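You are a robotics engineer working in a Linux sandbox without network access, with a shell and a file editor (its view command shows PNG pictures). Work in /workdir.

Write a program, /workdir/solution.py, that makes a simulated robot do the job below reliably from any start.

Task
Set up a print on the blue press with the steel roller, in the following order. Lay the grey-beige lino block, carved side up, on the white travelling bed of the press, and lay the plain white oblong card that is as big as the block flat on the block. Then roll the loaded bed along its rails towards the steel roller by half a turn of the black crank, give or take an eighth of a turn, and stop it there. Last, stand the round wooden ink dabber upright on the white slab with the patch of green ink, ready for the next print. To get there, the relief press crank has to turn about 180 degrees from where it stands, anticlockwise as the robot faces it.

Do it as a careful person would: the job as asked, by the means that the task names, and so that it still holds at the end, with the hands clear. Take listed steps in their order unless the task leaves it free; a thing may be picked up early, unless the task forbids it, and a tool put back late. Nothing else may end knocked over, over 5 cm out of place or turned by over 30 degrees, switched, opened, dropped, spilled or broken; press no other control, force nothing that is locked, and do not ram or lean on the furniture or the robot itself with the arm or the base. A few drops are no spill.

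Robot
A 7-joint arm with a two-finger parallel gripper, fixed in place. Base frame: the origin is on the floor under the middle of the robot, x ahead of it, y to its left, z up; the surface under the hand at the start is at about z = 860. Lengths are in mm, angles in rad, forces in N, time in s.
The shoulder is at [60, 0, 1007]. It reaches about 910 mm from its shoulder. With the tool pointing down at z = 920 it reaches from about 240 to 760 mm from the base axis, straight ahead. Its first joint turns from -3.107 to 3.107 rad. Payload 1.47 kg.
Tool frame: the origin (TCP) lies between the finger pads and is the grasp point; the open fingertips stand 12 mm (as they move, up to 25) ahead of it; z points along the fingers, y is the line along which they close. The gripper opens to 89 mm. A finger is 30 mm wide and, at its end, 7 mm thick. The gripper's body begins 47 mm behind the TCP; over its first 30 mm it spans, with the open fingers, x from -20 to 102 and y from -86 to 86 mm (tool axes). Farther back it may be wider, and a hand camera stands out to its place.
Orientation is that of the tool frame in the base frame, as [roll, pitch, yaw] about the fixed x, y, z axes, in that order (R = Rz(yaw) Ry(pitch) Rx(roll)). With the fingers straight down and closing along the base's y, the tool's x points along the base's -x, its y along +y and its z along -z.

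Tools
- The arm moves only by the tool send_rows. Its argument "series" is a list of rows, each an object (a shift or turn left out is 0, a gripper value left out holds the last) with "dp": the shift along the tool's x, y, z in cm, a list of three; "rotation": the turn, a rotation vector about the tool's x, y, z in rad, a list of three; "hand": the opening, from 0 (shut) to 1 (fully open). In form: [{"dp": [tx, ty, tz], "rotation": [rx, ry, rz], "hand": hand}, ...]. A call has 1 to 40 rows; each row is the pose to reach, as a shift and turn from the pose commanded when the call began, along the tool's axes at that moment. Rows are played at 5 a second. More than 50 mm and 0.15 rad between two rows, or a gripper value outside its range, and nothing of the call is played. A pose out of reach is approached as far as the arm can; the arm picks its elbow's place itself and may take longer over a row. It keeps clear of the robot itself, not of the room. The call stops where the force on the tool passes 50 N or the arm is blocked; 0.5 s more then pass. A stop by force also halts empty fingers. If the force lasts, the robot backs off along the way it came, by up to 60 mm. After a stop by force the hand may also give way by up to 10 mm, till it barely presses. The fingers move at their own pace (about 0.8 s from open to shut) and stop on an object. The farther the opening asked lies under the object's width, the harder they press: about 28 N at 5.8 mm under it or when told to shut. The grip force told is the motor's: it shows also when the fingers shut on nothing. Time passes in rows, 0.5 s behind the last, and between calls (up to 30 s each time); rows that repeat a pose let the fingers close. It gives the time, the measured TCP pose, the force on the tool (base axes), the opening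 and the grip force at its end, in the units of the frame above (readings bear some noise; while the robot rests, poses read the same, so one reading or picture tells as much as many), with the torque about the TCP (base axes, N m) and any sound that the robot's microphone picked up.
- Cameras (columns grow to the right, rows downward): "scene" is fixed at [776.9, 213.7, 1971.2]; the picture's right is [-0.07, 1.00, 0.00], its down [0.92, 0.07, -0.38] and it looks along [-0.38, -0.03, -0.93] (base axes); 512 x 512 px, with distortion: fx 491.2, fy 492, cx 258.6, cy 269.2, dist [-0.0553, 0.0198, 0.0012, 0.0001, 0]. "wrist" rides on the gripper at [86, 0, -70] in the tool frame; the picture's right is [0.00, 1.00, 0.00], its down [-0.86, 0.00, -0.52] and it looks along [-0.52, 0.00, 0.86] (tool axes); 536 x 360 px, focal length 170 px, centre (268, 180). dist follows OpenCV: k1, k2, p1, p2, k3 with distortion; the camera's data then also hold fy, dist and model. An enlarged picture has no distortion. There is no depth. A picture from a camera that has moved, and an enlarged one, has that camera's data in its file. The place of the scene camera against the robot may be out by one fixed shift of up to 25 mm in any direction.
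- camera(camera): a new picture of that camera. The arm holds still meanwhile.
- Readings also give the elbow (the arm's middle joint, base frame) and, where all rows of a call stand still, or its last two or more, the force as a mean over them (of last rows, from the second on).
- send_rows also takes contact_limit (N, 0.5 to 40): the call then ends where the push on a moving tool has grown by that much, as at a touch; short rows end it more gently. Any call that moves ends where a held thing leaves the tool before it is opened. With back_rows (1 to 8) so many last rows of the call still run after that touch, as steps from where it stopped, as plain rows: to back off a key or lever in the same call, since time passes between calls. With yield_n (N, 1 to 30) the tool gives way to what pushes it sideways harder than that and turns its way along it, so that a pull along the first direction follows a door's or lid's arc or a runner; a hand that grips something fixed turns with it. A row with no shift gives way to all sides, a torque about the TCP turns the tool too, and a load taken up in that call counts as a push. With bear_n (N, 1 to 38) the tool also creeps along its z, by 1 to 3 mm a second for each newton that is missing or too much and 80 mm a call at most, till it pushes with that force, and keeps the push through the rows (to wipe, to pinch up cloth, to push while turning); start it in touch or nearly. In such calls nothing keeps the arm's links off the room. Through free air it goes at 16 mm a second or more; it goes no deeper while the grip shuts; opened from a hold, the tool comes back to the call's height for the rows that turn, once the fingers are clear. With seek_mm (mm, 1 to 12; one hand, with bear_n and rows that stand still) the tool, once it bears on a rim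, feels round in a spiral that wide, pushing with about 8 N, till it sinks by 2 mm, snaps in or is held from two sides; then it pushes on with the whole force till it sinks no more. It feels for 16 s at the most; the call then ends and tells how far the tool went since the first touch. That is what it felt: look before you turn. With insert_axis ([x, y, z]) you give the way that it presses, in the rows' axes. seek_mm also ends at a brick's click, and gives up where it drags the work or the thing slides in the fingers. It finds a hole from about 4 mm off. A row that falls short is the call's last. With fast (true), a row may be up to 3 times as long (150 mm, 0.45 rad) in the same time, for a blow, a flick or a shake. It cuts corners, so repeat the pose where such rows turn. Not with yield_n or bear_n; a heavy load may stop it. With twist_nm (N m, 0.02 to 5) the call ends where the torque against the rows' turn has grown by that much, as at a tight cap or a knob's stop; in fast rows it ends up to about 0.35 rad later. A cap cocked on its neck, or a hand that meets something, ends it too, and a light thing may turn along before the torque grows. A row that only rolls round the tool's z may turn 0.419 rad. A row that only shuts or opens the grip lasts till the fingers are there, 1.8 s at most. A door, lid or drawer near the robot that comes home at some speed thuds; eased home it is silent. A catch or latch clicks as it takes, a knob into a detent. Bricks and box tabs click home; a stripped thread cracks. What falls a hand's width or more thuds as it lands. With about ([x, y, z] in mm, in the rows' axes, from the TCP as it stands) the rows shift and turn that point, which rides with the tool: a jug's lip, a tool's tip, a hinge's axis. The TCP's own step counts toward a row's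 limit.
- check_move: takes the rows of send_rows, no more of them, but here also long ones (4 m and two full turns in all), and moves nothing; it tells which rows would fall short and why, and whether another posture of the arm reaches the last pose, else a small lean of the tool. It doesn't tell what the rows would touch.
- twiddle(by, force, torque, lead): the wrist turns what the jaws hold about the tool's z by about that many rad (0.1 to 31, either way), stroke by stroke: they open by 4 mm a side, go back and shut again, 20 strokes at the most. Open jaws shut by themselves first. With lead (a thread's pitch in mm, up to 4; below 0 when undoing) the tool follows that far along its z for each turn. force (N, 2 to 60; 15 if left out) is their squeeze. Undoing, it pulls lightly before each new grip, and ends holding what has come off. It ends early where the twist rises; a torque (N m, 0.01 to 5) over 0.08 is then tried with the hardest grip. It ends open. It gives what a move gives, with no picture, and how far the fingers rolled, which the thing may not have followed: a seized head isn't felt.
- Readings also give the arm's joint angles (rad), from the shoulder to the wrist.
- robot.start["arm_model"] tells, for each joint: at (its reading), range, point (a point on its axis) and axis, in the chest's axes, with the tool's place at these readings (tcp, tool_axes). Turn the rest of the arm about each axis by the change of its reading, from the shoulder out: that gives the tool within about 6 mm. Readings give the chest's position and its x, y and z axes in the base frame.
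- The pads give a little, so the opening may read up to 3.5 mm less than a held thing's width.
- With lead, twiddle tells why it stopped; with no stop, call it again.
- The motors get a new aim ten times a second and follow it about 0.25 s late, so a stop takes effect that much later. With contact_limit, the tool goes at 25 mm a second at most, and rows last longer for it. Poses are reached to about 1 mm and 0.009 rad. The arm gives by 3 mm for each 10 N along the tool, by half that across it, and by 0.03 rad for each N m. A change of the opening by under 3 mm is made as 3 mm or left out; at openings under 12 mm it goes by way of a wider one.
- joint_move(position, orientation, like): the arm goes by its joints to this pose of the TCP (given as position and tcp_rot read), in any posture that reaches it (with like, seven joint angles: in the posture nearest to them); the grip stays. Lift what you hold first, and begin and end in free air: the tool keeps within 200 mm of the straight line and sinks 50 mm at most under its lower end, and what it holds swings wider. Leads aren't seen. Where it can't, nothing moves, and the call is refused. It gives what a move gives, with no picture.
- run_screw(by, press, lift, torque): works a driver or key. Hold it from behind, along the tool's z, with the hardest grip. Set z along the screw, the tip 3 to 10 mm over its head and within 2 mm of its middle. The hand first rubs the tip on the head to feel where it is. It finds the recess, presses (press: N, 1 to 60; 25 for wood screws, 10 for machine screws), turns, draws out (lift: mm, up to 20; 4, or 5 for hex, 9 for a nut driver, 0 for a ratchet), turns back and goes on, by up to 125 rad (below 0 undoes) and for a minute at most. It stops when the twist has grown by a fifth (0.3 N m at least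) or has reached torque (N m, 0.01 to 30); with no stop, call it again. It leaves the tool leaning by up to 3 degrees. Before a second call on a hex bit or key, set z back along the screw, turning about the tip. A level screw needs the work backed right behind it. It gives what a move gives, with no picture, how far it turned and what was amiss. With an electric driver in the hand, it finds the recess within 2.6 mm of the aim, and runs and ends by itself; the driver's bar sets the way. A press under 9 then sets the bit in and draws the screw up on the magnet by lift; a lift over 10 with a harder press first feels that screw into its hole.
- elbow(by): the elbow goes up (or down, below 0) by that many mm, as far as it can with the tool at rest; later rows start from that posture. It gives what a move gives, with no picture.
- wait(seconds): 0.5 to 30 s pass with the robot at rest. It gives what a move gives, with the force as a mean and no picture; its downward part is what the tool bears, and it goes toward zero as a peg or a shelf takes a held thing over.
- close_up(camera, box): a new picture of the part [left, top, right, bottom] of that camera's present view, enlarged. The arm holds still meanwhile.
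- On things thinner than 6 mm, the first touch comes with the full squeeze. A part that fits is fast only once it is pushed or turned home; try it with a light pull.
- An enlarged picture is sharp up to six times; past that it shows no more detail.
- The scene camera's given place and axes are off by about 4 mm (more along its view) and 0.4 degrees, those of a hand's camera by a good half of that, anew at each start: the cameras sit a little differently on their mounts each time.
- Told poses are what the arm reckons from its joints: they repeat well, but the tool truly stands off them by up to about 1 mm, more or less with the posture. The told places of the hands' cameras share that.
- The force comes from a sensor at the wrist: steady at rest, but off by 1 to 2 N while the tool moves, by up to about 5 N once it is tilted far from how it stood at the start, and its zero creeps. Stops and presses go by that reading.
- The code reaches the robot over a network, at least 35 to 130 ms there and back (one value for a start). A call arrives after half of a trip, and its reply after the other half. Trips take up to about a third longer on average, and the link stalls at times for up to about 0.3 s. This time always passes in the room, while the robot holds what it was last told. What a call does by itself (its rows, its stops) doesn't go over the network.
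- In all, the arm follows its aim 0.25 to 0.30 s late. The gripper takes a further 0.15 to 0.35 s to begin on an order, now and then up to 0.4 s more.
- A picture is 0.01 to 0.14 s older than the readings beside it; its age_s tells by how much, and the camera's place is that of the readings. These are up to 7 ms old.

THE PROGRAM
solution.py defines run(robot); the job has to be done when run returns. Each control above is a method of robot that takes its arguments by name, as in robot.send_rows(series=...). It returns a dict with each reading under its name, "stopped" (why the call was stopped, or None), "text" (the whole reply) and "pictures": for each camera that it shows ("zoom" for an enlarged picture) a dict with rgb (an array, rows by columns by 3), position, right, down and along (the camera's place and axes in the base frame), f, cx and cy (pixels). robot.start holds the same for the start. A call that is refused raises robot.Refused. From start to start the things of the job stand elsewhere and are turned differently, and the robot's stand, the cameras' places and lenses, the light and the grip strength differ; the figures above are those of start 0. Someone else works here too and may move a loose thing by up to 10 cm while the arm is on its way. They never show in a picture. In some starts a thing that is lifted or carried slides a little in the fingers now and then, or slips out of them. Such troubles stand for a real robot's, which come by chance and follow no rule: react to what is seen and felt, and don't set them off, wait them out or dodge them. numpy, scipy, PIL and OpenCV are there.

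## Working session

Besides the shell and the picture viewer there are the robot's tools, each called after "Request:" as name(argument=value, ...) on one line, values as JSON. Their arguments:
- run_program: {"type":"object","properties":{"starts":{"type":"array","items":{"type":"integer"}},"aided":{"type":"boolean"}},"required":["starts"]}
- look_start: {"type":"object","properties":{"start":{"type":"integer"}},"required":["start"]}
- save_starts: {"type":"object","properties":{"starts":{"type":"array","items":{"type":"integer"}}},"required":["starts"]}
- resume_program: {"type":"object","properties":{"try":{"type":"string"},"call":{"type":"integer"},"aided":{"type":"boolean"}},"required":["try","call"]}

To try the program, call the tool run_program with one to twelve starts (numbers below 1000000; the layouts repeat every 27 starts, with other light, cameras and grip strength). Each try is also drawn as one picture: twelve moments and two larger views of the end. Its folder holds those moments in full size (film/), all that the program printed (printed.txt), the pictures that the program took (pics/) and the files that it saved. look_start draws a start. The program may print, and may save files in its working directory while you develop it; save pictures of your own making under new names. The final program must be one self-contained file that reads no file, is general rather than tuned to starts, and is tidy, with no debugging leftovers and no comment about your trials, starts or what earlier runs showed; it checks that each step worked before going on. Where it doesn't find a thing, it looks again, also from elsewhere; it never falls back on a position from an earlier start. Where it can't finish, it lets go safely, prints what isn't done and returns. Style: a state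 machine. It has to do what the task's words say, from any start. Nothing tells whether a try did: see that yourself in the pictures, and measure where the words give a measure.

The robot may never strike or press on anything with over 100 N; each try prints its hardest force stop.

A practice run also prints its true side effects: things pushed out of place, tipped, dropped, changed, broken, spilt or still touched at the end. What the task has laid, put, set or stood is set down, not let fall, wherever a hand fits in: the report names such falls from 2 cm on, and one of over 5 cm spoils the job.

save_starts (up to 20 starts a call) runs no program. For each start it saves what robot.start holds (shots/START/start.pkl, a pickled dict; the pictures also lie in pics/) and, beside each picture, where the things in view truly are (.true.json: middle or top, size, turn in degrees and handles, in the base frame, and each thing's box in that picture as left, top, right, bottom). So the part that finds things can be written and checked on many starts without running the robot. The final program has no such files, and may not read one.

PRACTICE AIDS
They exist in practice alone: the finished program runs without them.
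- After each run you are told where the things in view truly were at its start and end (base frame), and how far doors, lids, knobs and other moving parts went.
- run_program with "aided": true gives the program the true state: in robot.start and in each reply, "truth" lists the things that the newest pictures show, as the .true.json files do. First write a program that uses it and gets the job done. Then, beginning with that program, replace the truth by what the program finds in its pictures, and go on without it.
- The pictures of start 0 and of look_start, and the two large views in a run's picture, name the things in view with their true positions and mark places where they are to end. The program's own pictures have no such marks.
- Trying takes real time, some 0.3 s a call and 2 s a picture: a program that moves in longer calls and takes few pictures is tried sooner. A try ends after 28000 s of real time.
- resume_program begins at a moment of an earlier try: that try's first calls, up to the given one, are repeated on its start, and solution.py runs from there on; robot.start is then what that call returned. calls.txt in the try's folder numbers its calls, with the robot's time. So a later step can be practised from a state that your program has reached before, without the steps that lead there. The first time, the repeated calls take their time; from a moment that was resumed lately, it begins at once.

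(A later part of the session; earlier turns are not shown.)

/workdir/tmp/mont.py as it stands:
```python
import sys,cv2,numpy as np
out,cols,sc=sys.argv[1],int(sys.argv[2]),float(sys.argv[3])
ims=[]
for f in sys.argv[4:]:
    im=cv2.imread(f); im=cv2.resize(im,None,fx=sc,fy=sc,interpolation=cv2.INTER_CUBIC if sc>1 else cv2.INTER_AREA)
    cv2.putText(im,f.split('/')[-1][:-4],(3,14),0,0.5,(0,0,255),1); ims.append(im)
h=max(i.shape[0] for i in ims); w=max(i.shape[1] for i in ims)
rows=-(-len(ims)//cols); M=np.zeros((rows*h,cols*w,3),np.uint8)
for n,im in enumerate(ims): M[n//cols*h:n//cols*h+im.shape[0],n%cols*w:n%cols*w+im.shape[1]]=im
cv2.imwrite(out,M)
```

```bash
cd /workdir; ls; ls tmp runs; cat tmp/base.py
```

```text
pics
runs
shots
solution.py
start0
tmp
runs:
003_start19
004_start4
005_start4
006_start4
007_start4
008_start1
009_start19
010_start23
011_start23
012_start2
013_start1

tmp:
a.png
base.py
lay.py
m0.png
m1.png
m2.png
mont.py
s19.png
s4.png
t.py
w0.png
import numpy as np, cv2, pickle
from scipy.spatial.transform import Rotation as Rot
np.set_printoptions(precision=2,suppress=True,linewidth=200)
def unit(v):
    v=np.asarray(v,float); return v/np.linalg.norm(v)
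def Rz(a): return Rot.from_euler('z',a).as_matrix()
class Arm:
    def __init__(s,robot):
        s.r=robot; s.take(robot.start,True); s.hand=1.0
    def take(s,rep,reset):
        s.rep=rep; s.p=np.array(rep['position'],float); s.R=Rot.from_euler('xyz',rep['tcp_rot']).as_matrix()
        s.f=np.array(rep['ft_force']); s.q=np.array(rep['joint angles'])
        if reset: s.cp,s.cR=s.p.copy(),s.R.copy()
    def rows(s,way,step=40,turn=0.14):
        out=[];p0,R0,h0=s.cp,s.cR,s.hand
        for w in way:
            p,R=np.array(w[0],float),w[1]; h=w[2] if len(w)>2 and w[2] is not None else h0
            rv=Rot.from_matrix(R0.T@R).as_rotvec()
            n=max(1,int(np.ceil(max(np.linalg.norm(p-p0)/step,np.linalg.norm(rv)/turn))))
            for i in range(1,n+1):
                out.append((p0+(p-p0)*i/n,R0@Rot.from_rotvec(rv*i/n).as_matrix(),h0+(h-h0)*i/n))
            p0,R0,h0=p,R,h
        return out
    def ser(s,rows):
        return [dict(dp=(s.cR.T@(p-s.cp)/10).tolist(),rotation=Rot.from_matrix(s.cR.T@R).as_rotvec().tolist(),hand=float(np.clip(h,0,1))) for p,R,h in rows]
    def move(s,way,step=40,turn=0.14,verbose=True,**kw):
        rows=s.rows(way,step,turn)
        while rows:
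            c,rows=rows[:40],rows[40:]
            rep=s.r.send_rows(series=s.ser(c),**kw)
            s.cp,s.cR,s.hand=c[-1]
            tp,tR=s.cp,s.cR
            s.take(rep,bool(rep['stopped']) or np.linalg.norm(np.array(rep['position'])-tp)>6)
            if verbose: print('move t',rep['time_s'],'p',s.p,'err',s.p-tp,'rerr',Rot.from_matrix(s.R@tR.T).as_rotvec(degrees=True),'f',s.f,'gap',rep['finger_gap'],rep['finger_force'],'q',s.q,rep['stopped'],[ (k,v) for k,v in rep.items() if 'sound' in k])
            if rep['stopped'] or np.linalg.norm(s.p-tp)>6:
                return rep
        return rep
    def jmove(s,p,R,like=None):
        kw={} if like is None else dict(like=[float(x) for x in like])
        rep=s.r.joint_move(position=[float(x) for x in p],orientation=Rot.from_matrix(R).as_euler('xyz').tolist(),**kw)
        s.take(rep,True); print('jmove',s.p,s.p-p,s.q,rep['stopped']); return rep
def frame(robot):
    for t in robot.start['truth'] if isinstance(robot.start['truth'],list) else sum(robot.start['truth'].values(),[]):
        if t['name']=='relief press crank':
            v=-unit(t['axis']); u=np.array([v[1],-v[0],0]); o=np.array(t['pivot']); o[2]=0
            return o,np.column_stack([u,v,[0,0,1]])
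def down(yaw,tilt=0):
    # tool leaning so that z points towards heading yaw; camera on the near side
    R=np.diag([-1.,1,-1])
    return Rz(yaw)@Rot.from_euler('y',-tilt).as_matrix()@R
def side(yaw,tilt,cam):
    # fingers one over the other; z heads yaw, tilt below level; cam=+1 camera on left
    z=np.array([np.cos(tilt),0,-np.sin(tilt)]); x=np.array([0,cam,0.]); y=np.cross(z,x)
    return Rz(yaw)@np.column_stack([x,y,z])
def skew(a): return np.array([[0,-a[2],a[1]],[a[2],0,-a[0]],[-a[1],a[0],0]])
class Kin:
    def __init__(s,start):
        m=start['arm_model']; c=np.array(start['chest position']); A=np.array(start['chest axes']).T
        s.at=np.array(m['at']); s.lo,s.hi=np.array(m['range']).T
        s.pt=np.array(m['point'])@A.T+c; s.ax=np.array([unit(A@a) for a in m['axis']])
        s.tcp=A@m['tcp']+c; s.tool=A@np.array(m['tool_axes']).T
        s.K=np.array([skew(a) for a in s.ax])
    def chain(s,Q):
        N=len(Q); R=np.tile(np.eye(3),(N,1,1)); t=np.zeros((N,3)); Rs=[];ts=[]
        for j in range(7):
            d=(Q[:,j]-s.at[j])[:,None,None]
            Rj=np.eye(3)+np.sin(d)*s.K[j]+(1-np.cos(d))*(s.K[j]@s.K[j])
            t=t+np.einsum('nij,nj->ni',R,s.pt[j]-Rj@s.pt[j]); R=R@Rj
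            Rs.append(R);ts.append(t)
        return np.stack(Rs,1),np.stack(ts,1)
    def fk(s,Q):
        Rs,ts=s.chain(Q); return Rs[:,6]@s.tcp+ts[:,6],Rs[:,6]@s.tool
    def solve(s,Q,p,R,iters=40,centre=0.0):
        Q=Q.copy()
        for it in range(iters+1):
            Rs,ts=s.chain(Q); tp=Rs[:,6]@s.tcp+ts[:,6]; tR=Rs[:,6]@s.tool
            e=np.hstack([(p-tp)/300,Rot.from_matrix(R@tR.transpose(0,2,1)).as_rotvec()])
            if it==iters: break
            ax=np.einsum('njab,jb->nja',Rs,s.ax); pt=np.einsum('njab,jb->nja',Rs,s.pt)+ts
            J=np.concatenate([np.cross(ax,tp[:,None]-pt)/300,ax],2).transpose(0,2,1)
            Ji=J.transpose(0,2,1)@np.linalg.inv(J@J.transpose(0,2,1)+2e-3*np.eye(6))
            dq=np.einsum('nij,nj->ni',Ji,e)
            dq*=np.minimum(1,0.5/(np.abs(dq).max(1,keepdims=True)+1e-9))
            Q=np.clip(Q+dq,s.lo,s.hi)
        return Q,np.linalg.norm(e,axis=1)
    def postures(s,p,R,n=60,seed=0):
        Q=np.random.default_rng(seed).uniform(s.lo,s.hi,(n,7))*0.8
        Q,e=s.solve(Q,p,R,60); return Q[e<2e-3]

def over(yaw,tilt=0):
    # camera towards heading yaw; fingers lean towards that heading by tilt
    return Rz(yaw)@Rot.from_euler('y',-tilt).as_matrix()@np.diag([1.,-1,-1])
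def tip(g): return -29.9+55*np.sqrt(1-((g/2-9)/55)**2)
d=np.radians
class Dev:
    def __init__(s,robot):
        s.robot=robot; s.a=Arm(robot); s.k=Kin(robot.start) if 'arm_model' in robot.start else None
        s.T={}
        robot.start['truth']=robot.start.get('truth',[])+robot.camera(camera='scene')['truth']
        s.o,s.F=frame(robot); s.yaw=np.arctan2(s.F[1,0],s.F[0,0]); s.pics=[]
    def P(s,u,v,z): return s.o+s.F@[u,v,z]
    def truth(s,name,cam='wrist'):
        r=s.robot.camera(camera=cam); s.pics.extend(r['pictures'].values())
        for t in r['truth']:
            if name in t['name']:
                c=s.F.T@(np.array(t['centre'])-s.o); y=(t.get('yaw',0)-np.degrees(s.yaw)+90)%180-90
                print('  TRUTH',name,c,y,'tilt',t.get('tilt'),t.get('foot_top_z'),t.get('now')); return c,d(y)
        if cam=='wrist': return s.truth(name,'scene')
        print('  no truth',name)
    def go(s,p,R):
        Q=s.k.postures(p,R,100); q=Q[np.argmin(np.abs(Q[:,2])+np.abs(Q[:,4])*.5+np.abs(Q[:,6])*.3+3*(Q[:,5]<0))]
        print('like',q); return s.a.jmove(p,R,q)
    def zoom(s,p,half=40,cam='scene'):
        c=s.robot.start['pictures'][cam]; x=p-c['position']; z=x@c['along']; u=c['cx']+c['f']*(x@c['right'])/z; v=c['cy']+c['f']*(x@c['down'])/z
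        u=np.clip(u,half,511-half);v=np.clip(v,half,511-half)
        return s.robot.close_up(camera=cam,box=[int(u-half),int(v-half),int(u+half),int(v+half)])
def dirv(a): return np.array([np.cos(a),np.sin(a)])
Z=np.array([0,0,1.])
class Ops(Dev):
    def W(D,p,R): return (D.P(*p),D.F@R)
    def push(D,name,p0,y0,path,g,N):
        a=D.a;P=D.P;F=D.F
        off=np.array([0,0,tip(g)])
        W=lambda c,z,y:(P(*c,z)-F@over(y)@off,F@over(y))
        D.go(*W(p0,960,y0))
        a.move([W(p0,900,y0)+(g/89,),W(p0,868,y0)],verbose=False)
        r=a.move([W(p0,854,y0)],step=2,contact_limit=3,verbose=False); z=a.p[2]-tip(g); print('touch',z)
        if N:
            r=a.move([(a.cp,a.cR)]*3,bear_n=N,verbose=False); f0=a.f
            a.take(r,True); z=a.p[2]-tip(g)
            r=a.move([W(c,z,y) for c,y in path],step=8,turn=0.08,bear_n=N,verbose=False)
        else:
            z+=2; f0=a.f
            r=a.move([W(p0,z,y0)]+[W(c,z,y) for c,y in path],step=8,turn=0.08,verbose=False)
        print('force',f0,a.f,r['moment'],a.p[2]-tip(g))
        a.take(r,True)
        a.move([W(path[-1][0],z+100,path[-1][1])],verbose=False)
        return D.truth(name)
    def hinge(D,c,psi,z,th,cam,al,g,dep=23,shift=(0,0)):
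        h=np.array([*dirv(psi),0]); e=lambda x:np.cos(x)*h-np.sin(x)*Z; n=np.sin(th)*h+np.cos(th)*Z
        E=np.array([*c,z])+45*h
        p=E-90*e(al)+(dep-tip(g))*e(th)+g/2*n+shift[0]*h+shift[1]*Z
        return (D.P(*p),D.F@side(psi,th,cam),g/89)
    def pick(D,c,psi,t,th,cam):
        a=D.a; g=(t+6+23*np.sin(th)+5)/np.cos(th); print('gap',g)
        H=lambda al,g=g,**k:D.hinge(c,psi,860,th,cam,al,g,**k)
        D.go(*H(0,shift=(-35,110))[:2])
        a.move([H(0,shift=(-35,100)),H(0,shift=(-35,-5))],step=30)
        a.move([H(0,shift=(0,-5)),H(0)],step=10); D.zoom(a.p)
        al=th-(g-t)/2/90
        a.move([H(x) for x in np.linspace(0,al,8)],step=10); D.zoom(a.p)
        p,R,_=H(th,t)
        a.move([(p,R,None)]*2); a.move([(p,R,0)]); D.zoom(a.p)
        a.move([(p+[0,0,30],R,0)]); D.zoom(a.p); D.robot.camera(camera='wrist')
    def lay(D,c,psi,z,zfloor,t,th,cam):
        a=D.a; g=50
        H=lambda al,g=g,**k:D.hinge(c,psi,z,th,cam,al,g,**k)
        p,R,_=H(th,t)
        a.move([(np.array([*a.cp[:2],p[2]+40]),a.cR),(p+[0,0,40],R),(p+[0,0,3],R)],step=25); D.zoom(a.p)
        a.move([(p+[0,0,3],R,g/89)]); D.zoom(a.p)
        a0=th-(g-t)/2/90; a1=np.arcsin((zfloor+1.5+7*np.cos(th)+23*np.sin(th)-z)/90)
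        a.move([H(x) for x in np.linspace(a0,a1,7)],step=10); D.zoom(a.p)
        a.move([H(a1,shift=(-28,0))],step=5); D.zoom(a.p)
        a.move([H(a1,shift=(-32,80))],step=30)
class Ops2(Ops):
    def inhand(D,name):
        a=D.a
        for cam in ('wrist','scene'):
            for t in D.robot.camera(camera=cam)['truth']:
                if name in t['name']:
                    x=a.R.T@(np.array(t['centre'])-a.p); print('   IN HAND',x,'depth',45-(x[2]-24.5),'tilt',t['tilt'],'yaw',t['yaw']-np.degrees(D.yaw),'gap',a.rep['finger_gap'],a.rep['finger_force']); return x
    def pick(D,name,c,psi,t,th,cam,dep):
        a=D.a
        g=(t+5+dep*np.sin(th)+4)/np.cos(th); print('PICK',name,np.degrees(th),dep,'gap',g)
        H=lambda al,g=g,**k:D.hinge(c,psi,860,th,cam,al,g,dep=dep,**k)
        p,R,_=H(0,shift=(-40,110)); 
        D.go(p,R)
        a.move([H(0,shift=(-40,100)),H(0,shift=(-40,-4))],step=30,verbose=False)
        a.move([H(0,shift=(0,-4)),H(0)],step=10,verbose=False)
        p,R,_=H(th,t,shift=(2,4))
        g2=t+14
        a.move([H(x*(th-(g2-t)/2/90),g+(g2-g)*max(0,x-.15)/.85) for x in np.linspace(0,1,10)]+[(p,R,None)]*2,step=10,verbose=False)
        a.move([(p,R,0)]); a.move([(p+[0,0,30],R,0)],verbose=False); return D.inhand(name)
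    def lay(D,name,c,psi,z,zfloor,t,th,cam,dep):
        a=D.a; g=36
        H=lambda al,g=g,**k:D.hinge(c,psi,z,th,cam,al,g,dep=dep,**k)
        p,R,_=H(th,t)
        a.move([(D.P(-165,-330,960),R),(D.P(-165,-300,p[2]+30),R),(p+[0,0,30],R),(p+[0,0,8],R)],step=25); D.inhand(name)
        a.move([(p+[0,0,-6],R)],step=2,contact_limit=1.5,verbose=False); print('touch at',a.p-p); D.inhand(name)
        a.move([(p+[0,0,0],R,g/89)],verbose=False); D.truth(name)
        a0=th-(g-t)/2/90; a1=np.arcsin((zfloor+2+7*np.cos(th)+dep*np.sin(th)-z)/90)
        a.move([H(x) for x in np.linspace(a0,a1,7)],step=10); D.truth(name)
        a.move([H(a1,shift=(-30,0))],step=5)
        a.move([H(a1,shift=(-34,80))],step=30,verbose=False); print('wanted',c); return D.truth(name)
```

```bash
cd /workdir; cat tmp/lay.py; python tmp/lay.py; cat shots/0/pics/000_scene.true.json | head -150
```

```text
import pickle,numpy as np,json
np.set_printoptions(precision=0,suppress=True)
for i in range(27):
    s=pickle.load(open(f'shots/{i}/start.pkl','rb'))
    T={}
    for c in ['wrist','scene']:
        for t in json.load(open(f'shots/{i}/pics/000_{c}.true.json'))['things']: T.setdefault(t['name'],{}).update(t)
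    cr=T['relief press crank']; piv=np.array(cr['pivot']); ax=np.array(cr['axis']); ax/=np.linalg.norm(ax)
    v=-ax[:2]; u=np.array([v[1],-v[0]]); a=np.degrees(np.arctan2(u[1],u[0]))
    f=lambda p:np.array([(np.array(p[:2])-piv[:2])@u,(np.array(p[:2])-piv[:2])@v])
    o=f"{i:2d} a={a:4.0f} sh={f([60,0])} h={f(cr['handles'][0])}{cr['handles'][0][2]:.0f}"
    for n in ['relief press bed top','lino block','printing card','ink dabber','ink slab']:
        t=T.get(n)
        if t is None: o+=f' {n} none'; continue
        p=t.get('centre',t.get('top'))
        o+=f" {n.split()[-1][:4]}{f(p)}"+(f"{(t['yaw']-a+90)%180-90:4.0f}" if 'yaw' in t and 'dab' not in n else '')+f" r{np.hypot(p[0]-60,p[1]):.0f}"
    print(o, set(T)-{'relief press bed top','lino block','printing card','ink dabber','ink slab','relief press crank'})
 0 a= -45 sh=[-117. -677.] h=[  -0. -154.]1065 top[-163.    0.]   0 r679 bloc[  31. -222.]  78 r479 card[-130. -290.]   1 r388 dabb[-145. -149.] r529 slab[ 361. -276.]  21 r624 set()
 1 a= -45 sh=[-368. -677.] h=[  -0. -154.]1065 top[-163.    0.]   0 r708 bloc[  13. -261.]   0 r565 card[-130. -290.]   1 r455 dabb[-332. -213.] r466 slab[ 200. -206.]  54 r738 set()
 2 a= -45 sh=[-317. -728.] h=[  -0. -154.]1065 top[-163.    0.]   0 r744 bloc[  64. -292.]  84 r579 card[-130. -290.]   1 r476 dabb[-256. -263.] r469 slab[ 343. -317.]  57 r777 set()
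 3 a= -90 sh=[-360. -610.] h=[   0. -154.]1065 top[-163.    0.]   0 r641 bloc[  34. -224.]  58 r552 card[-130. -290.]   1 r394 dabb[-143. -193.] r470 slab[ 324. -177.]   2 r810 set()
 4 a=   0 sh=[-300. -620.] h=[   0. -154.]1065 top[-163.    0.]   0 r635 bloc[  -4. -260.]  87 r466 card[-130. -290.]   1 r371 dabb[-224. -156.] r470 slab[ 224. -234.]  -1 r651 set()
 5 a= -90 sh=[-160. -660.] h=[   0. -154.]1065 top[-163.    0.]   0 r660 bloc[ 143. -206.]  45 r546 card[-130. -290.]   1 r371 dabb[-311. -146.] r536 slab[ 347. -244.] -61 r656 set()
 6 a= -45 sh=[-317. -578.] h=[  -0. -154.]1065 top[-163.    0.]   0 r598 bloc[   2. -322.]  70 r409 card[-130. -290.]   1 r343 dabb[-255. -170.] r412 slab[ 338. -215.] -64 r749 set()
 7 a= -45 sh=[-317. -578.] h=[  -0. -154.]1065 top[-163.    0.]   0 r598 bloc[  10. -344.]  -4 r402 card[-130. -290.]   1 r343 dabb[-286. -166.] r413 slab[ 276. -182.] -85 r713 {'relief press bed', 'tenth drying rack leaf'}
 8 a= -45 sh=[-317. -728.] h=[  -0. -154.]1065 top[-163.    0.]   0 r744 bloc[  63. -271.]  29 r594 card[-130. -290.]   1 r476 dabb[-266. -335.] r396 slab[ 294. -222.] -53 r794 set()
 9 a= -45 sh=[-267. -677.] h=[  -0. -154.]1065 top[-163.    0.]   0 r685 bloc[ 132. -279.]  50 r564 card[-130. -290.]   1 r411 dabb[-284. -208.] r470 slab[ 303. -309.]  68 r679 set()
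10 a= -45 sh=[-218. -677.] h=[  -0. -154.]1065 top[-163.    0.]   0 r680 bloc[   3. -253.]  86 r478 card[-130. -290.]   1 r397 dabb[-316. -295.] r395 slab[ 250. -211.]  49 r661 set()
11 a= -45 sh=[-368. -677.] h=[  -0. -154.]1065 top[-163.    0.]   0 r708 bloc[  16. -244.]  25 r579 card[-130. -290.]   1 r455 dabb[-165. -201.] r518 slab[ 230. -327.]   5 r692 set()
12 a= -45 sh=[-317. -728.] h=[  -0. -154.]1065 top[-163.    0.]   0 r744 bloc[  40. -296.]  36 r560 card[-130. -290.]   1 r476 dabb[-112. -204.] r562 slab[ 227. -313.]  49 r684 set()
13 a= -45 sh=[-168. -627.] h=[  -0. -154.]1065 top[-163.    0.]   0 r627 bloc[  16. -202.] -62 r464 card[-130. -290.]   1 r339 dabb[-307. -286.] r369 slab[ 194. -334.]   4 r465 set()
14 a= -45 sh=[ -67. -728.] h=[  -0. -154.]1065 top[-163.    0.]   0 r734 bloc[  19. -251.]  61 r484 card[-129. -291.]   1 r441 dabb[-244. -329.] r436 slab[ 226. -326.] -89 r497 set()
15 a= -90 sh=[-260. -610.] h=[   0. -154.]1065 top[-163.    0.]   0 r618 bloc[  34. -236.]  -5 r476 card[-130. -290.]   1 r345 dabb[-154. -175.] r448 slab[ 208. -298.]  84 r562 {'relief press bed'}
16 a=   0 sh=[-250. -670.] h=[   0. -154.]1065 top[-163.    0.]   0 r676 bloc[  62. -248.]  12 r525 card[-130. -290.]   1 r398 dabb[-251. -140.] r530 slab[ 248. -272.]  80 r638 {'tenth drying rack leaf'}
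17 a= -45 sh=[-267. -677.] h=[  -0. -154.]1065 top[-163.    0.]   0 r685 bloc[  81. -282.]  83 r527 card[-130. -290.]   1 r411 dabb[-290. -156.] r522 slab[ 237. -288.] -10 r637 set()
18 a= -90 sh=[-210. -560.] h=[   0. -154.]1065 top[-163.    0.]   0 r562 bloc[   4. -317.]   4 r324 card[-130. -290.]   1 r282 dabb[-235. -182.] r379 slab[ 343. -260.] -69 r629 set()
19 a= -45 sh=[-368. -727.] h=[  -0. -153.]1065 top[-163.    1.]   0 r756 bloc[  26. -248.]  24 r620 card[-130. -290.]   1 r497 dabb[-302. -177.] r553 slab[ 217. -211.]  -1 r780 set()
20 a= -45 sh=[-267. -628.] h=[  -0. -154.]1065 top[-163.    0.]   0 r637 bloc[  45. -304.]  81 r450 card[-129. -291.]   1 r364 dabb[-337. -140.] r493 slab[ 241. -286.]  28 r612 {'relief press bed'}
21 a= -45 sh=[-317. -627.] h=[  -0. -154.]1065 top[-163.    0.]   0 r646 bloc[  -5. -268.] -86 r476 card[-130. -290.]   1 r386 dabb[-332. -105.] r523 slab[ 298. -221.] -25 r738 set()
22 a= -45 sh=[-318. -677.] h=[  -1. -153.]1065 top[-164.   -0.]   0 r695 bloc[  10. -290.] -90 r508 card[-130. -290.]   1 r431 dabb[-267. -216.] r465 slab[ 363. -299.] -25 r779 set()
23 a= -45 sh=[-168. -678.] h=[  -0. -154.]1065 top[-163.   -1.]   0 r677 bloc[  39. -291.]   0 r439 card[-129. -291.]   1 r389 dabb[-261. -317.] r373 slab[ 292. -319.] -60 r583 set()
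24 a= -45 sh=[-317. -578.] h=[  -0. -154.]1065 top[-163.    0.]   0 r598 bloc[   6. -240.]  55 r467 card[-130. -290.]   1 r343 dabb[-303. -197.] r381 slab[ 274. -200.]  81 r701 set()
25 a= -90 sh=[-260. -560.] h=[   0. -154.]1065 top[-163.    0.]   0 r568 bloc[  32. -206.] -15 r459 card[-130. -290.]   1 r300 dabb[-266. -237.] r323 slab[ 238. -291.]  27 r566 {'relief press bed'}
26 a= -90 sh=[  90. -610.] h=[   0. -154.]1065 top[-163.    0.]   0 r660 bloc[ 103. -206.]  -3 r404 card[-130. -290.]   1 r388 dabb[-313. -176.] r592 slab[ 305. -296.] -45 r381 set()
{"time_s": 0.0, "things": [{"name": "lino block", "centre": [487.0, 217.0, 863.0], "size": [120.0, 90.0, 6.0], "yaw": 33.0, "tilt": 0, "foot_top_z": [860.0, 866.0], "box": [246, 305, 305, 368]}, {"name": "relief press bed top", "top": [507.0, 511.0, 946.0], "size": [240.0, 180.0], "yaw": -45.0}, {"name": "printing card", "centre": [325.0, 283.0, 860.0], "size": [120.0, 90.0, 1.0], "yaw": -44.0, "tilt": 0, "foot_top_z": [860.0, 861.0], "box": [276, 245, 337, 301]}, {"name": "relief press crank", "centre": [616.0, 390.0, 984.0], "handles": [[513.0, 287.0, 1065.0]], "moves": "turns", "axis": [-0.71, -0.71, 0.0], "pivot": [622.0, 396.0, 980.0], "now": 0.0, "shut_open": [0.0, 667.0], "box": [303, 312, 405, 439]}, {"name": "ink dabber", "centre": [414.0, 393.0, 907.0], "size": [46.0, 46.0, 95.0], "yaw": -84.0, "tilt": 0, "foot_top_z": [860.0, 955.0], "box": [343, 294, 365, 320]}, {"name": "ink slab", "centre": [682.0, -55.0, 864.0], "size": [130.0, 120.0, 8.0], "yaw": 156.0, "tilt": 0, "foot_top_z": [860.0, 868.0], "box": [104, 374, 184, 455]}]}
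```

View /workdir/start0/pics/000_scene.png

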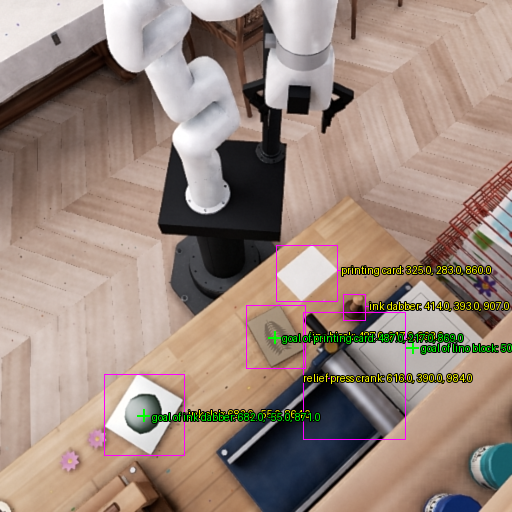

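```bash
cd /workdir; python tmp/mont.py tmp/m0.png 5 0.75 $(for i in $(seq 0 14); do echo shots/$i/pics/000_scene.png; done); python tmp/mont.py tmp/m1.png 4 0.75 $(for i in $(seq 15 26); do echo shots/$i/pics/000_scene.png; done); python -c "
import pickle
s=pickle.load(open('shots/0/start.pkl','rb'))
print(s['arm_model']); print({k:v for k,v in s['pictures']['scene'].items() if k!='rgb'});print({k:v for k,v in s['pictures']['wrist'].items() if k!='rgb'})"
```

```text
{'at': [0.89727, -0.33772, 0.0096, 1.35961, 0.00419, 2.1197, -2.2328], 'range': [[-3.05433, 3.05433], [-2.02458, 2.05949], [-3.05433, 3.05433], [-0.05236, 3.15905], [-3.05433, 3.05433], [-1.65806, 3.10669], [-3.05433, 3.05433]], 'point': [[60.0, 0.0, 0.0], [60.0, 0.0, 0.0], [-0.6, -75.9, 276.4], [29.9, -36.9, 293.8], [184.6, 161.8, 538.7], [184.6, 161.8, 538.7], [231.3, 221.7, 441.7]], 'axis': [[0.0, 0.0, 1.0], [-0.7816, 0.6238, 0.0], [-0.2067, -0.259, 0.9435], [-0.7872, 0.6167, -0.0032], [0.5248, 0.6726, 0.5218], [-0.7886, 0.6149, 0.0004], [-0.0003, 0.0003, -1.0]], 'slides': [False, False, False, False, False, False, False], 'tcp': [231.2, 221.8, 291.9], 'tool_axes': [[-1.0, 0.0003, 0.0003], [0.0003, 1.0, 0.0003], [-0.0003, 0.0003, -1.0]]}
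{'position': array([ 776.9,  213.7, 1971.2]), 'right': array([-0.0737,  0.9973,  0.    ]), 'down': array([ 0.9231,  0.0682, -0.3785]), 'along': array([-0.3775, -0.0279, -0.9256]), 'f': 491.2, 'cx': 258.6, 'cy': 269.2, 'fy': 492.0, 'dist': array([-0.0553,  0.0198,  0.0012,  0.0001,  0.    ]), 'model': 'radial', 'age_s': 0.11}
{'position': array([ 145.5,  221.4, 1369.2]), 'right': array([9.e-04, 1.e+00, 4.e-04]), 'down': array([ 0.8556, -0.001 ,  0.5177]), 'along': array([ 5.177e-01, -1.000e-04, -8.556e-01]), 'f': 170.0, 'cx': 268.0, 'cy': 180.0, 'age_s': 0.047}
```

View /workdir/tmp/m0.png

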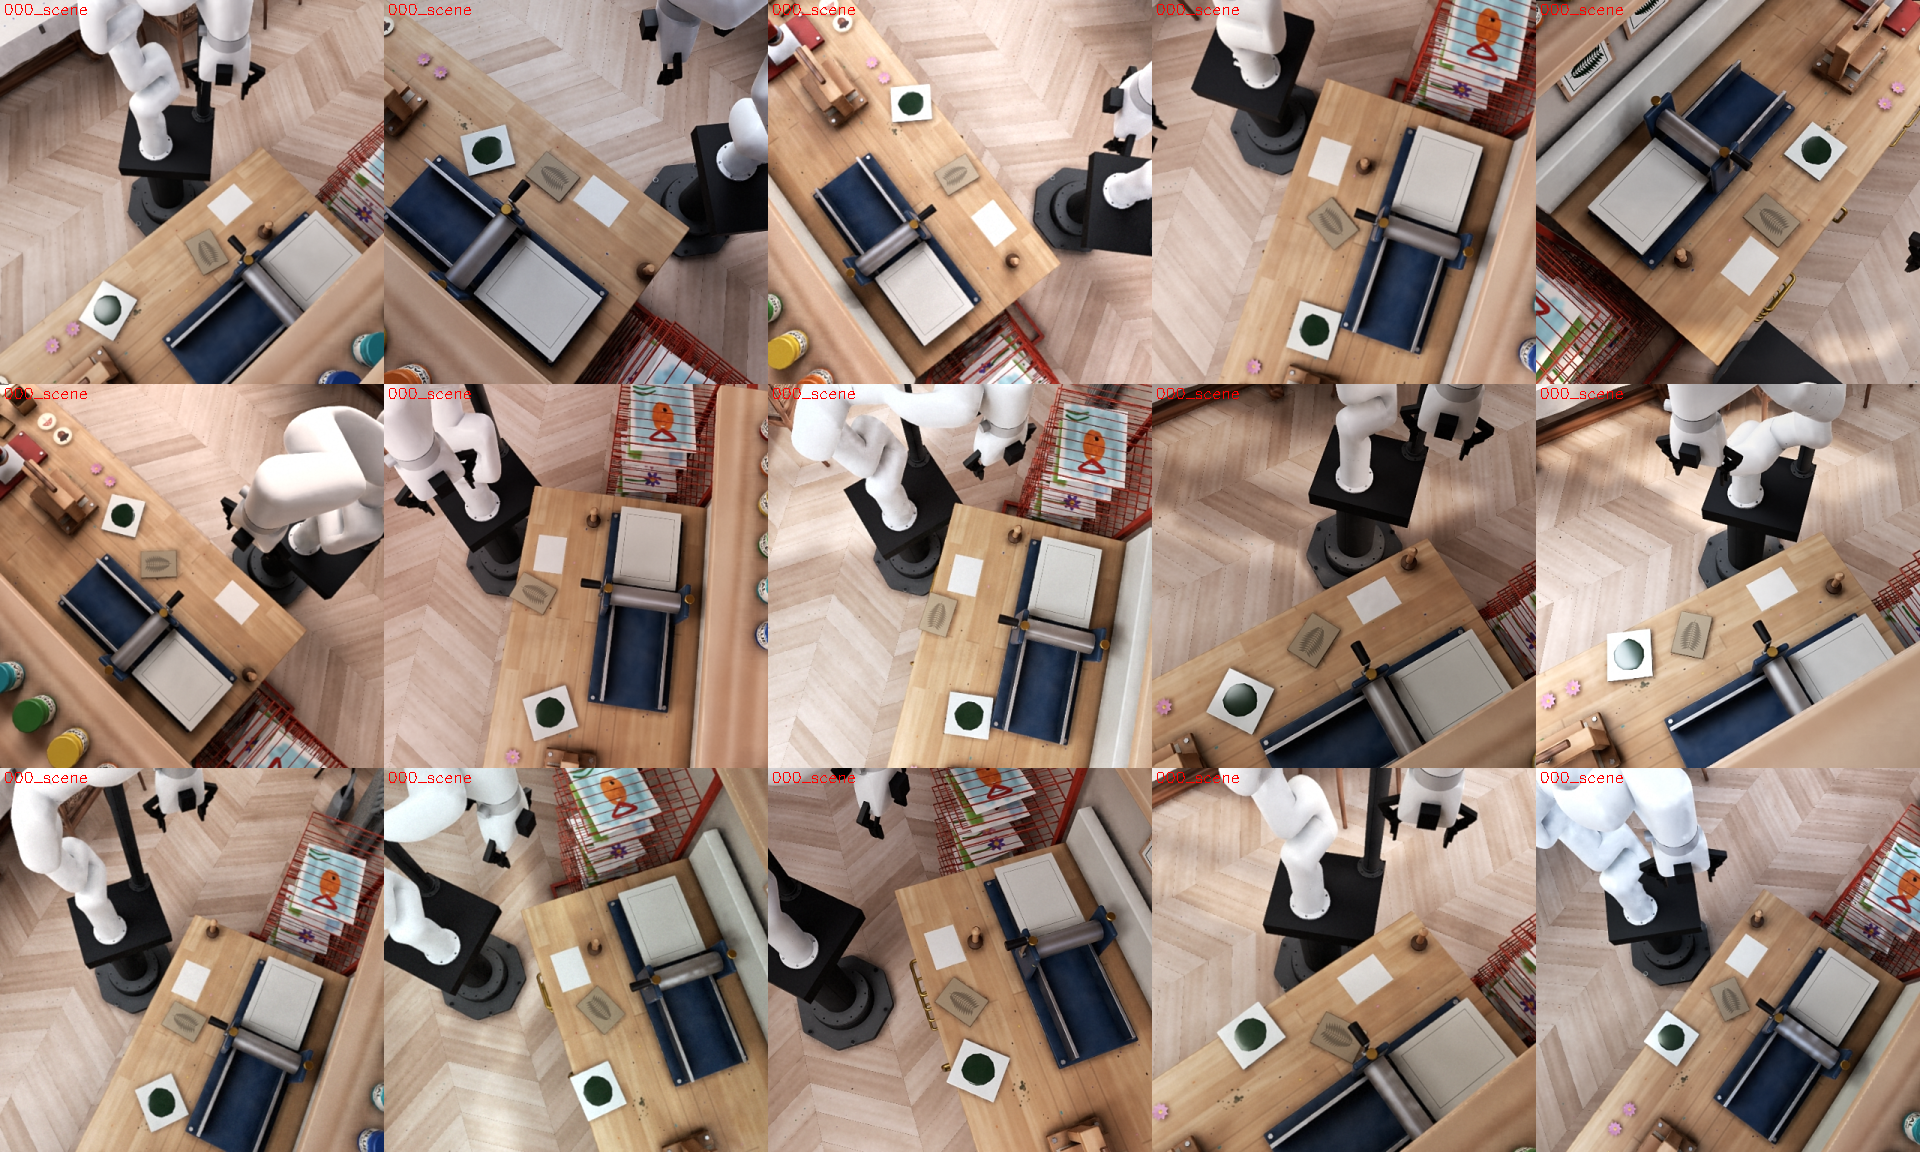

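View /workdir/tmp/m1.png

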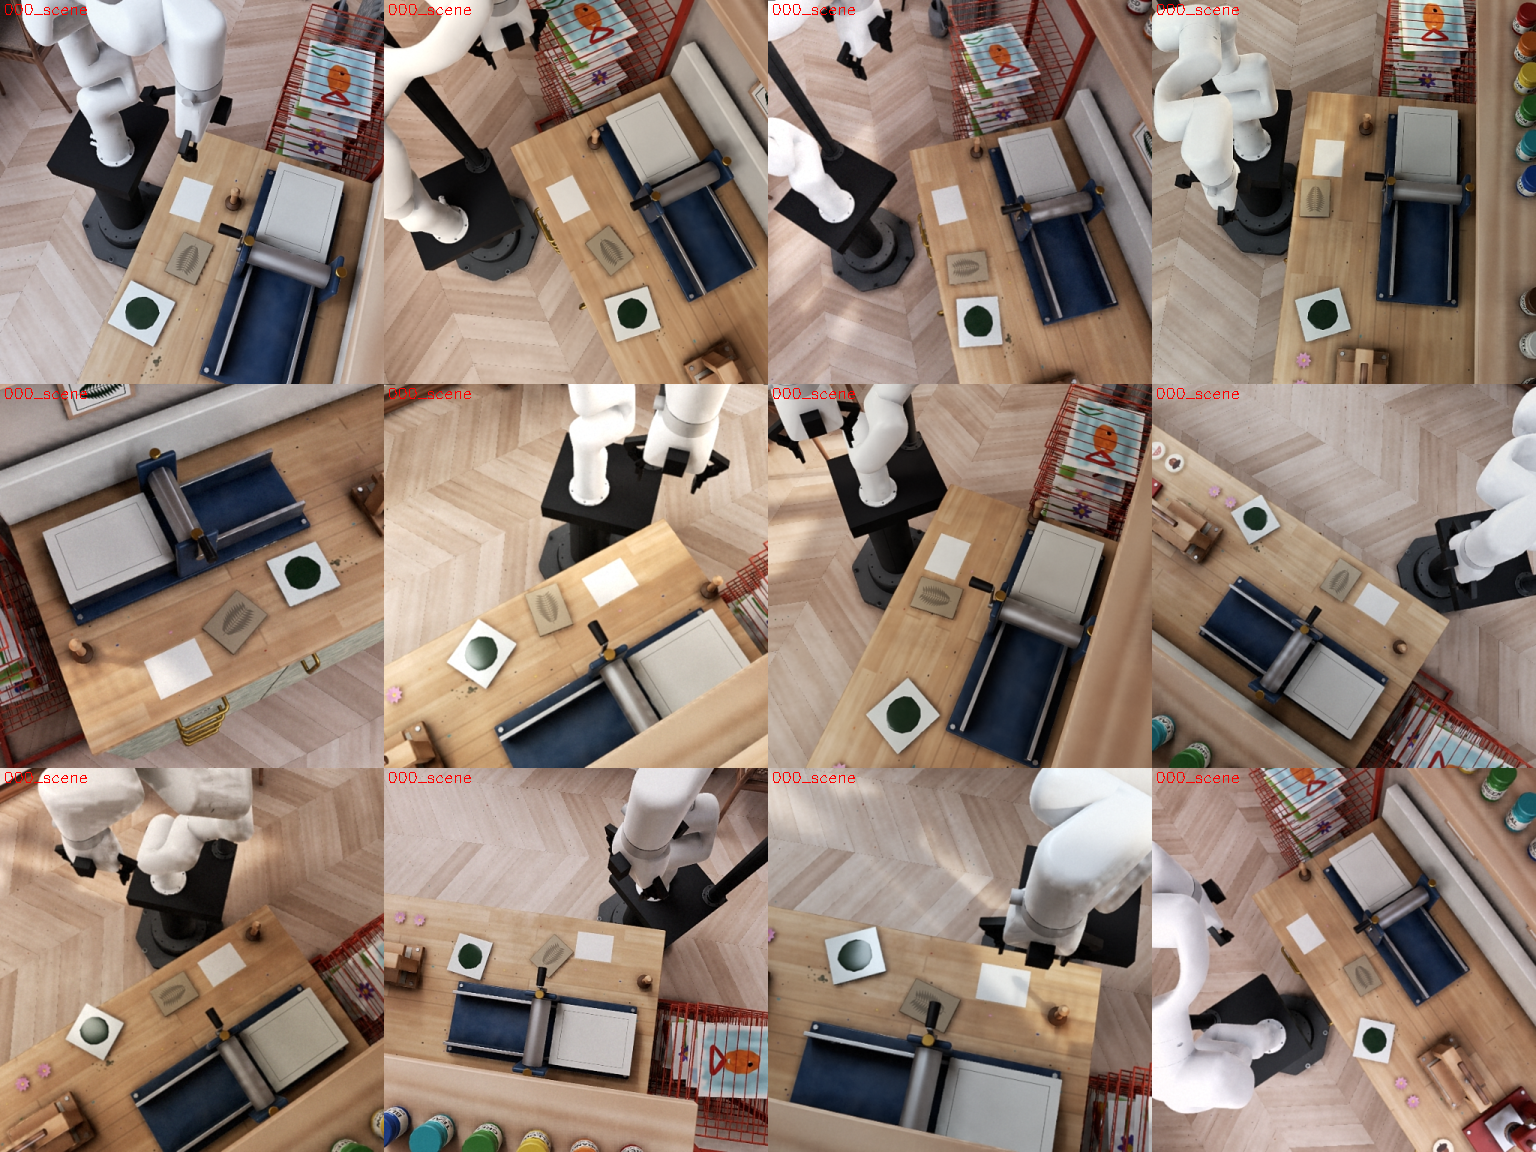

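```bash
cd /workdir; cat > tmp/util.py <<'EOF'
import pickle,numpy as np,json,cv2
np.set_printoptions(precision=2,suppress=True,linewidth=200)
def load(i):
    s=pickle.load(open(f'/workdir/shots/{i}/start.pkl','rb'))
    T={}
    for c in ['wrist','scene']:
        for t in json.load(open(f'/workdir/shots/{i}/pics/000_{c}.true.json'))['things']: T.setdefault(t['name'],{}).update(t)
    cr=T['relief press crank']; piv=np.array(cr['pivot']); ax=np.array(cr['axis']); ax/=np.linalg.norm(ax)
    v=-ax; u=np.array([v[1],-v[0],0]); F=np.column_stack([u,v,[0,0,1]]); o=np.array([*piv[:2],0])
    return s,T,o,F
def proj(c,P):
    x=P-c['position']; z=x@c['along']; a=(x@c['right'])/z; b=(x@c['down'])/z
    if 'dist' in c:
        k1,k2,p1,p2,k3=c['dist']; r=a*a+b*b; k=1+k1*r+k2*r*r+k3*r**3
        a,b=a*k+2*p1*a*b+p2*(r+2*a*a),b*k+p1*(r+2*b*b)+2*p2*a*b
    return np.stack([c['cx']+c['f']*a,c['cy']+c.get('fy',c['f'])*b],-1)
EOF
cat > tmp/t.py <<'EOF'
from util import *
ims=[]
for i in [0,1,2,5,6,8,13,18,20,21,23,24,25,26,9,3]:
    s,T,o,F=load(i); c=s['pictures']['scene']; im=c['rgb'][...,::-1].copy()
    print(i,F.T@(c['position']-o))
    for (v,z),col in [((20,1340),(0,0,255)),((0,1400),(0,255,0)),((-20,1460),(255,0,0))]:
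        P=np.array([o+F@[u,v,z] for u in range(-500,500,20)]); 
        cv2.polylines(im,[proj(c,P).astype(np.int32)],False,col,1)
    ims.append(im)
cv2.imwrite('a.png',np.vstack([np.hstack(ims[k:k+4]) for k in range(0,16,4)]))
EOF
cd tmp; python t.py; ls ../runs/005_start4/pics ../runs/004_start4/pics
```

```text
0 [ 238.44  -19.37 1971.2 ]
1 [-244.8   -50.35 1881.2 ]
2 [-114.98 -198.27 1993.9 ]
5 [ -87.1 -111.4 1960.1]
6 [ 236.67 -158.6  1969.  ]
8 [ 112.01  -25.03 1944.3 ]
13 [ 110.24  -32.88 1910.1 ]
18 [ 479.8 -195.9 2289.5]
20 [ 117.73   11.24 1905.8 ]
21 [ 329.37  -63.22 1881.5 ]
23 [  95.95  -68.94 1974.9 ]
24 [-100.76  -79.97 1917.4 ]
25 [ -77.    -9.6 1929. ]
26 [ 185.2 -345.6 1955.3]
9 [ 157.83   31.54 1934.7 ]
3 [  91.8 -164.7 2000.9]
../runs/004_start4/pics:
000_scene.json
000_scene.png
000_wrist.json
000_wrist.png
002_wrist.json
002_wrist.png
003_zoom.json
003_zoom.png
004_zoom.json
004_zoom.png
006_wrist.json
006_wrist.png
009_wrist.json
009_wrist.png
010_zoom.json
010_zoom.png
012_wrist.json
012_wrist.png
014_wrist.json
014_wrist.png
017_wrist.json
017_wrist.png
018_scene.json
018_scene.png

../runs/005_start4/pics:
000_scene.json
000_scene.png
000_wrist.json
000_wrist.png
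002_wrist.json
002_wrist.png
004_wrist.json
004_wrist.png
005_zoom.json
005_zoom.png
008_wrist.json
008_wrist.png
009_zoom.json
009_zoom.png
011_wrist.json
011_wrist.png
012_zoom.json
012_zoom.png
015_wrist.json
015_wrist.png
016_zoom.json
016_zoom.png
018_wrist.json
018_wrist.png
024_scene.json
024_scene.png
```

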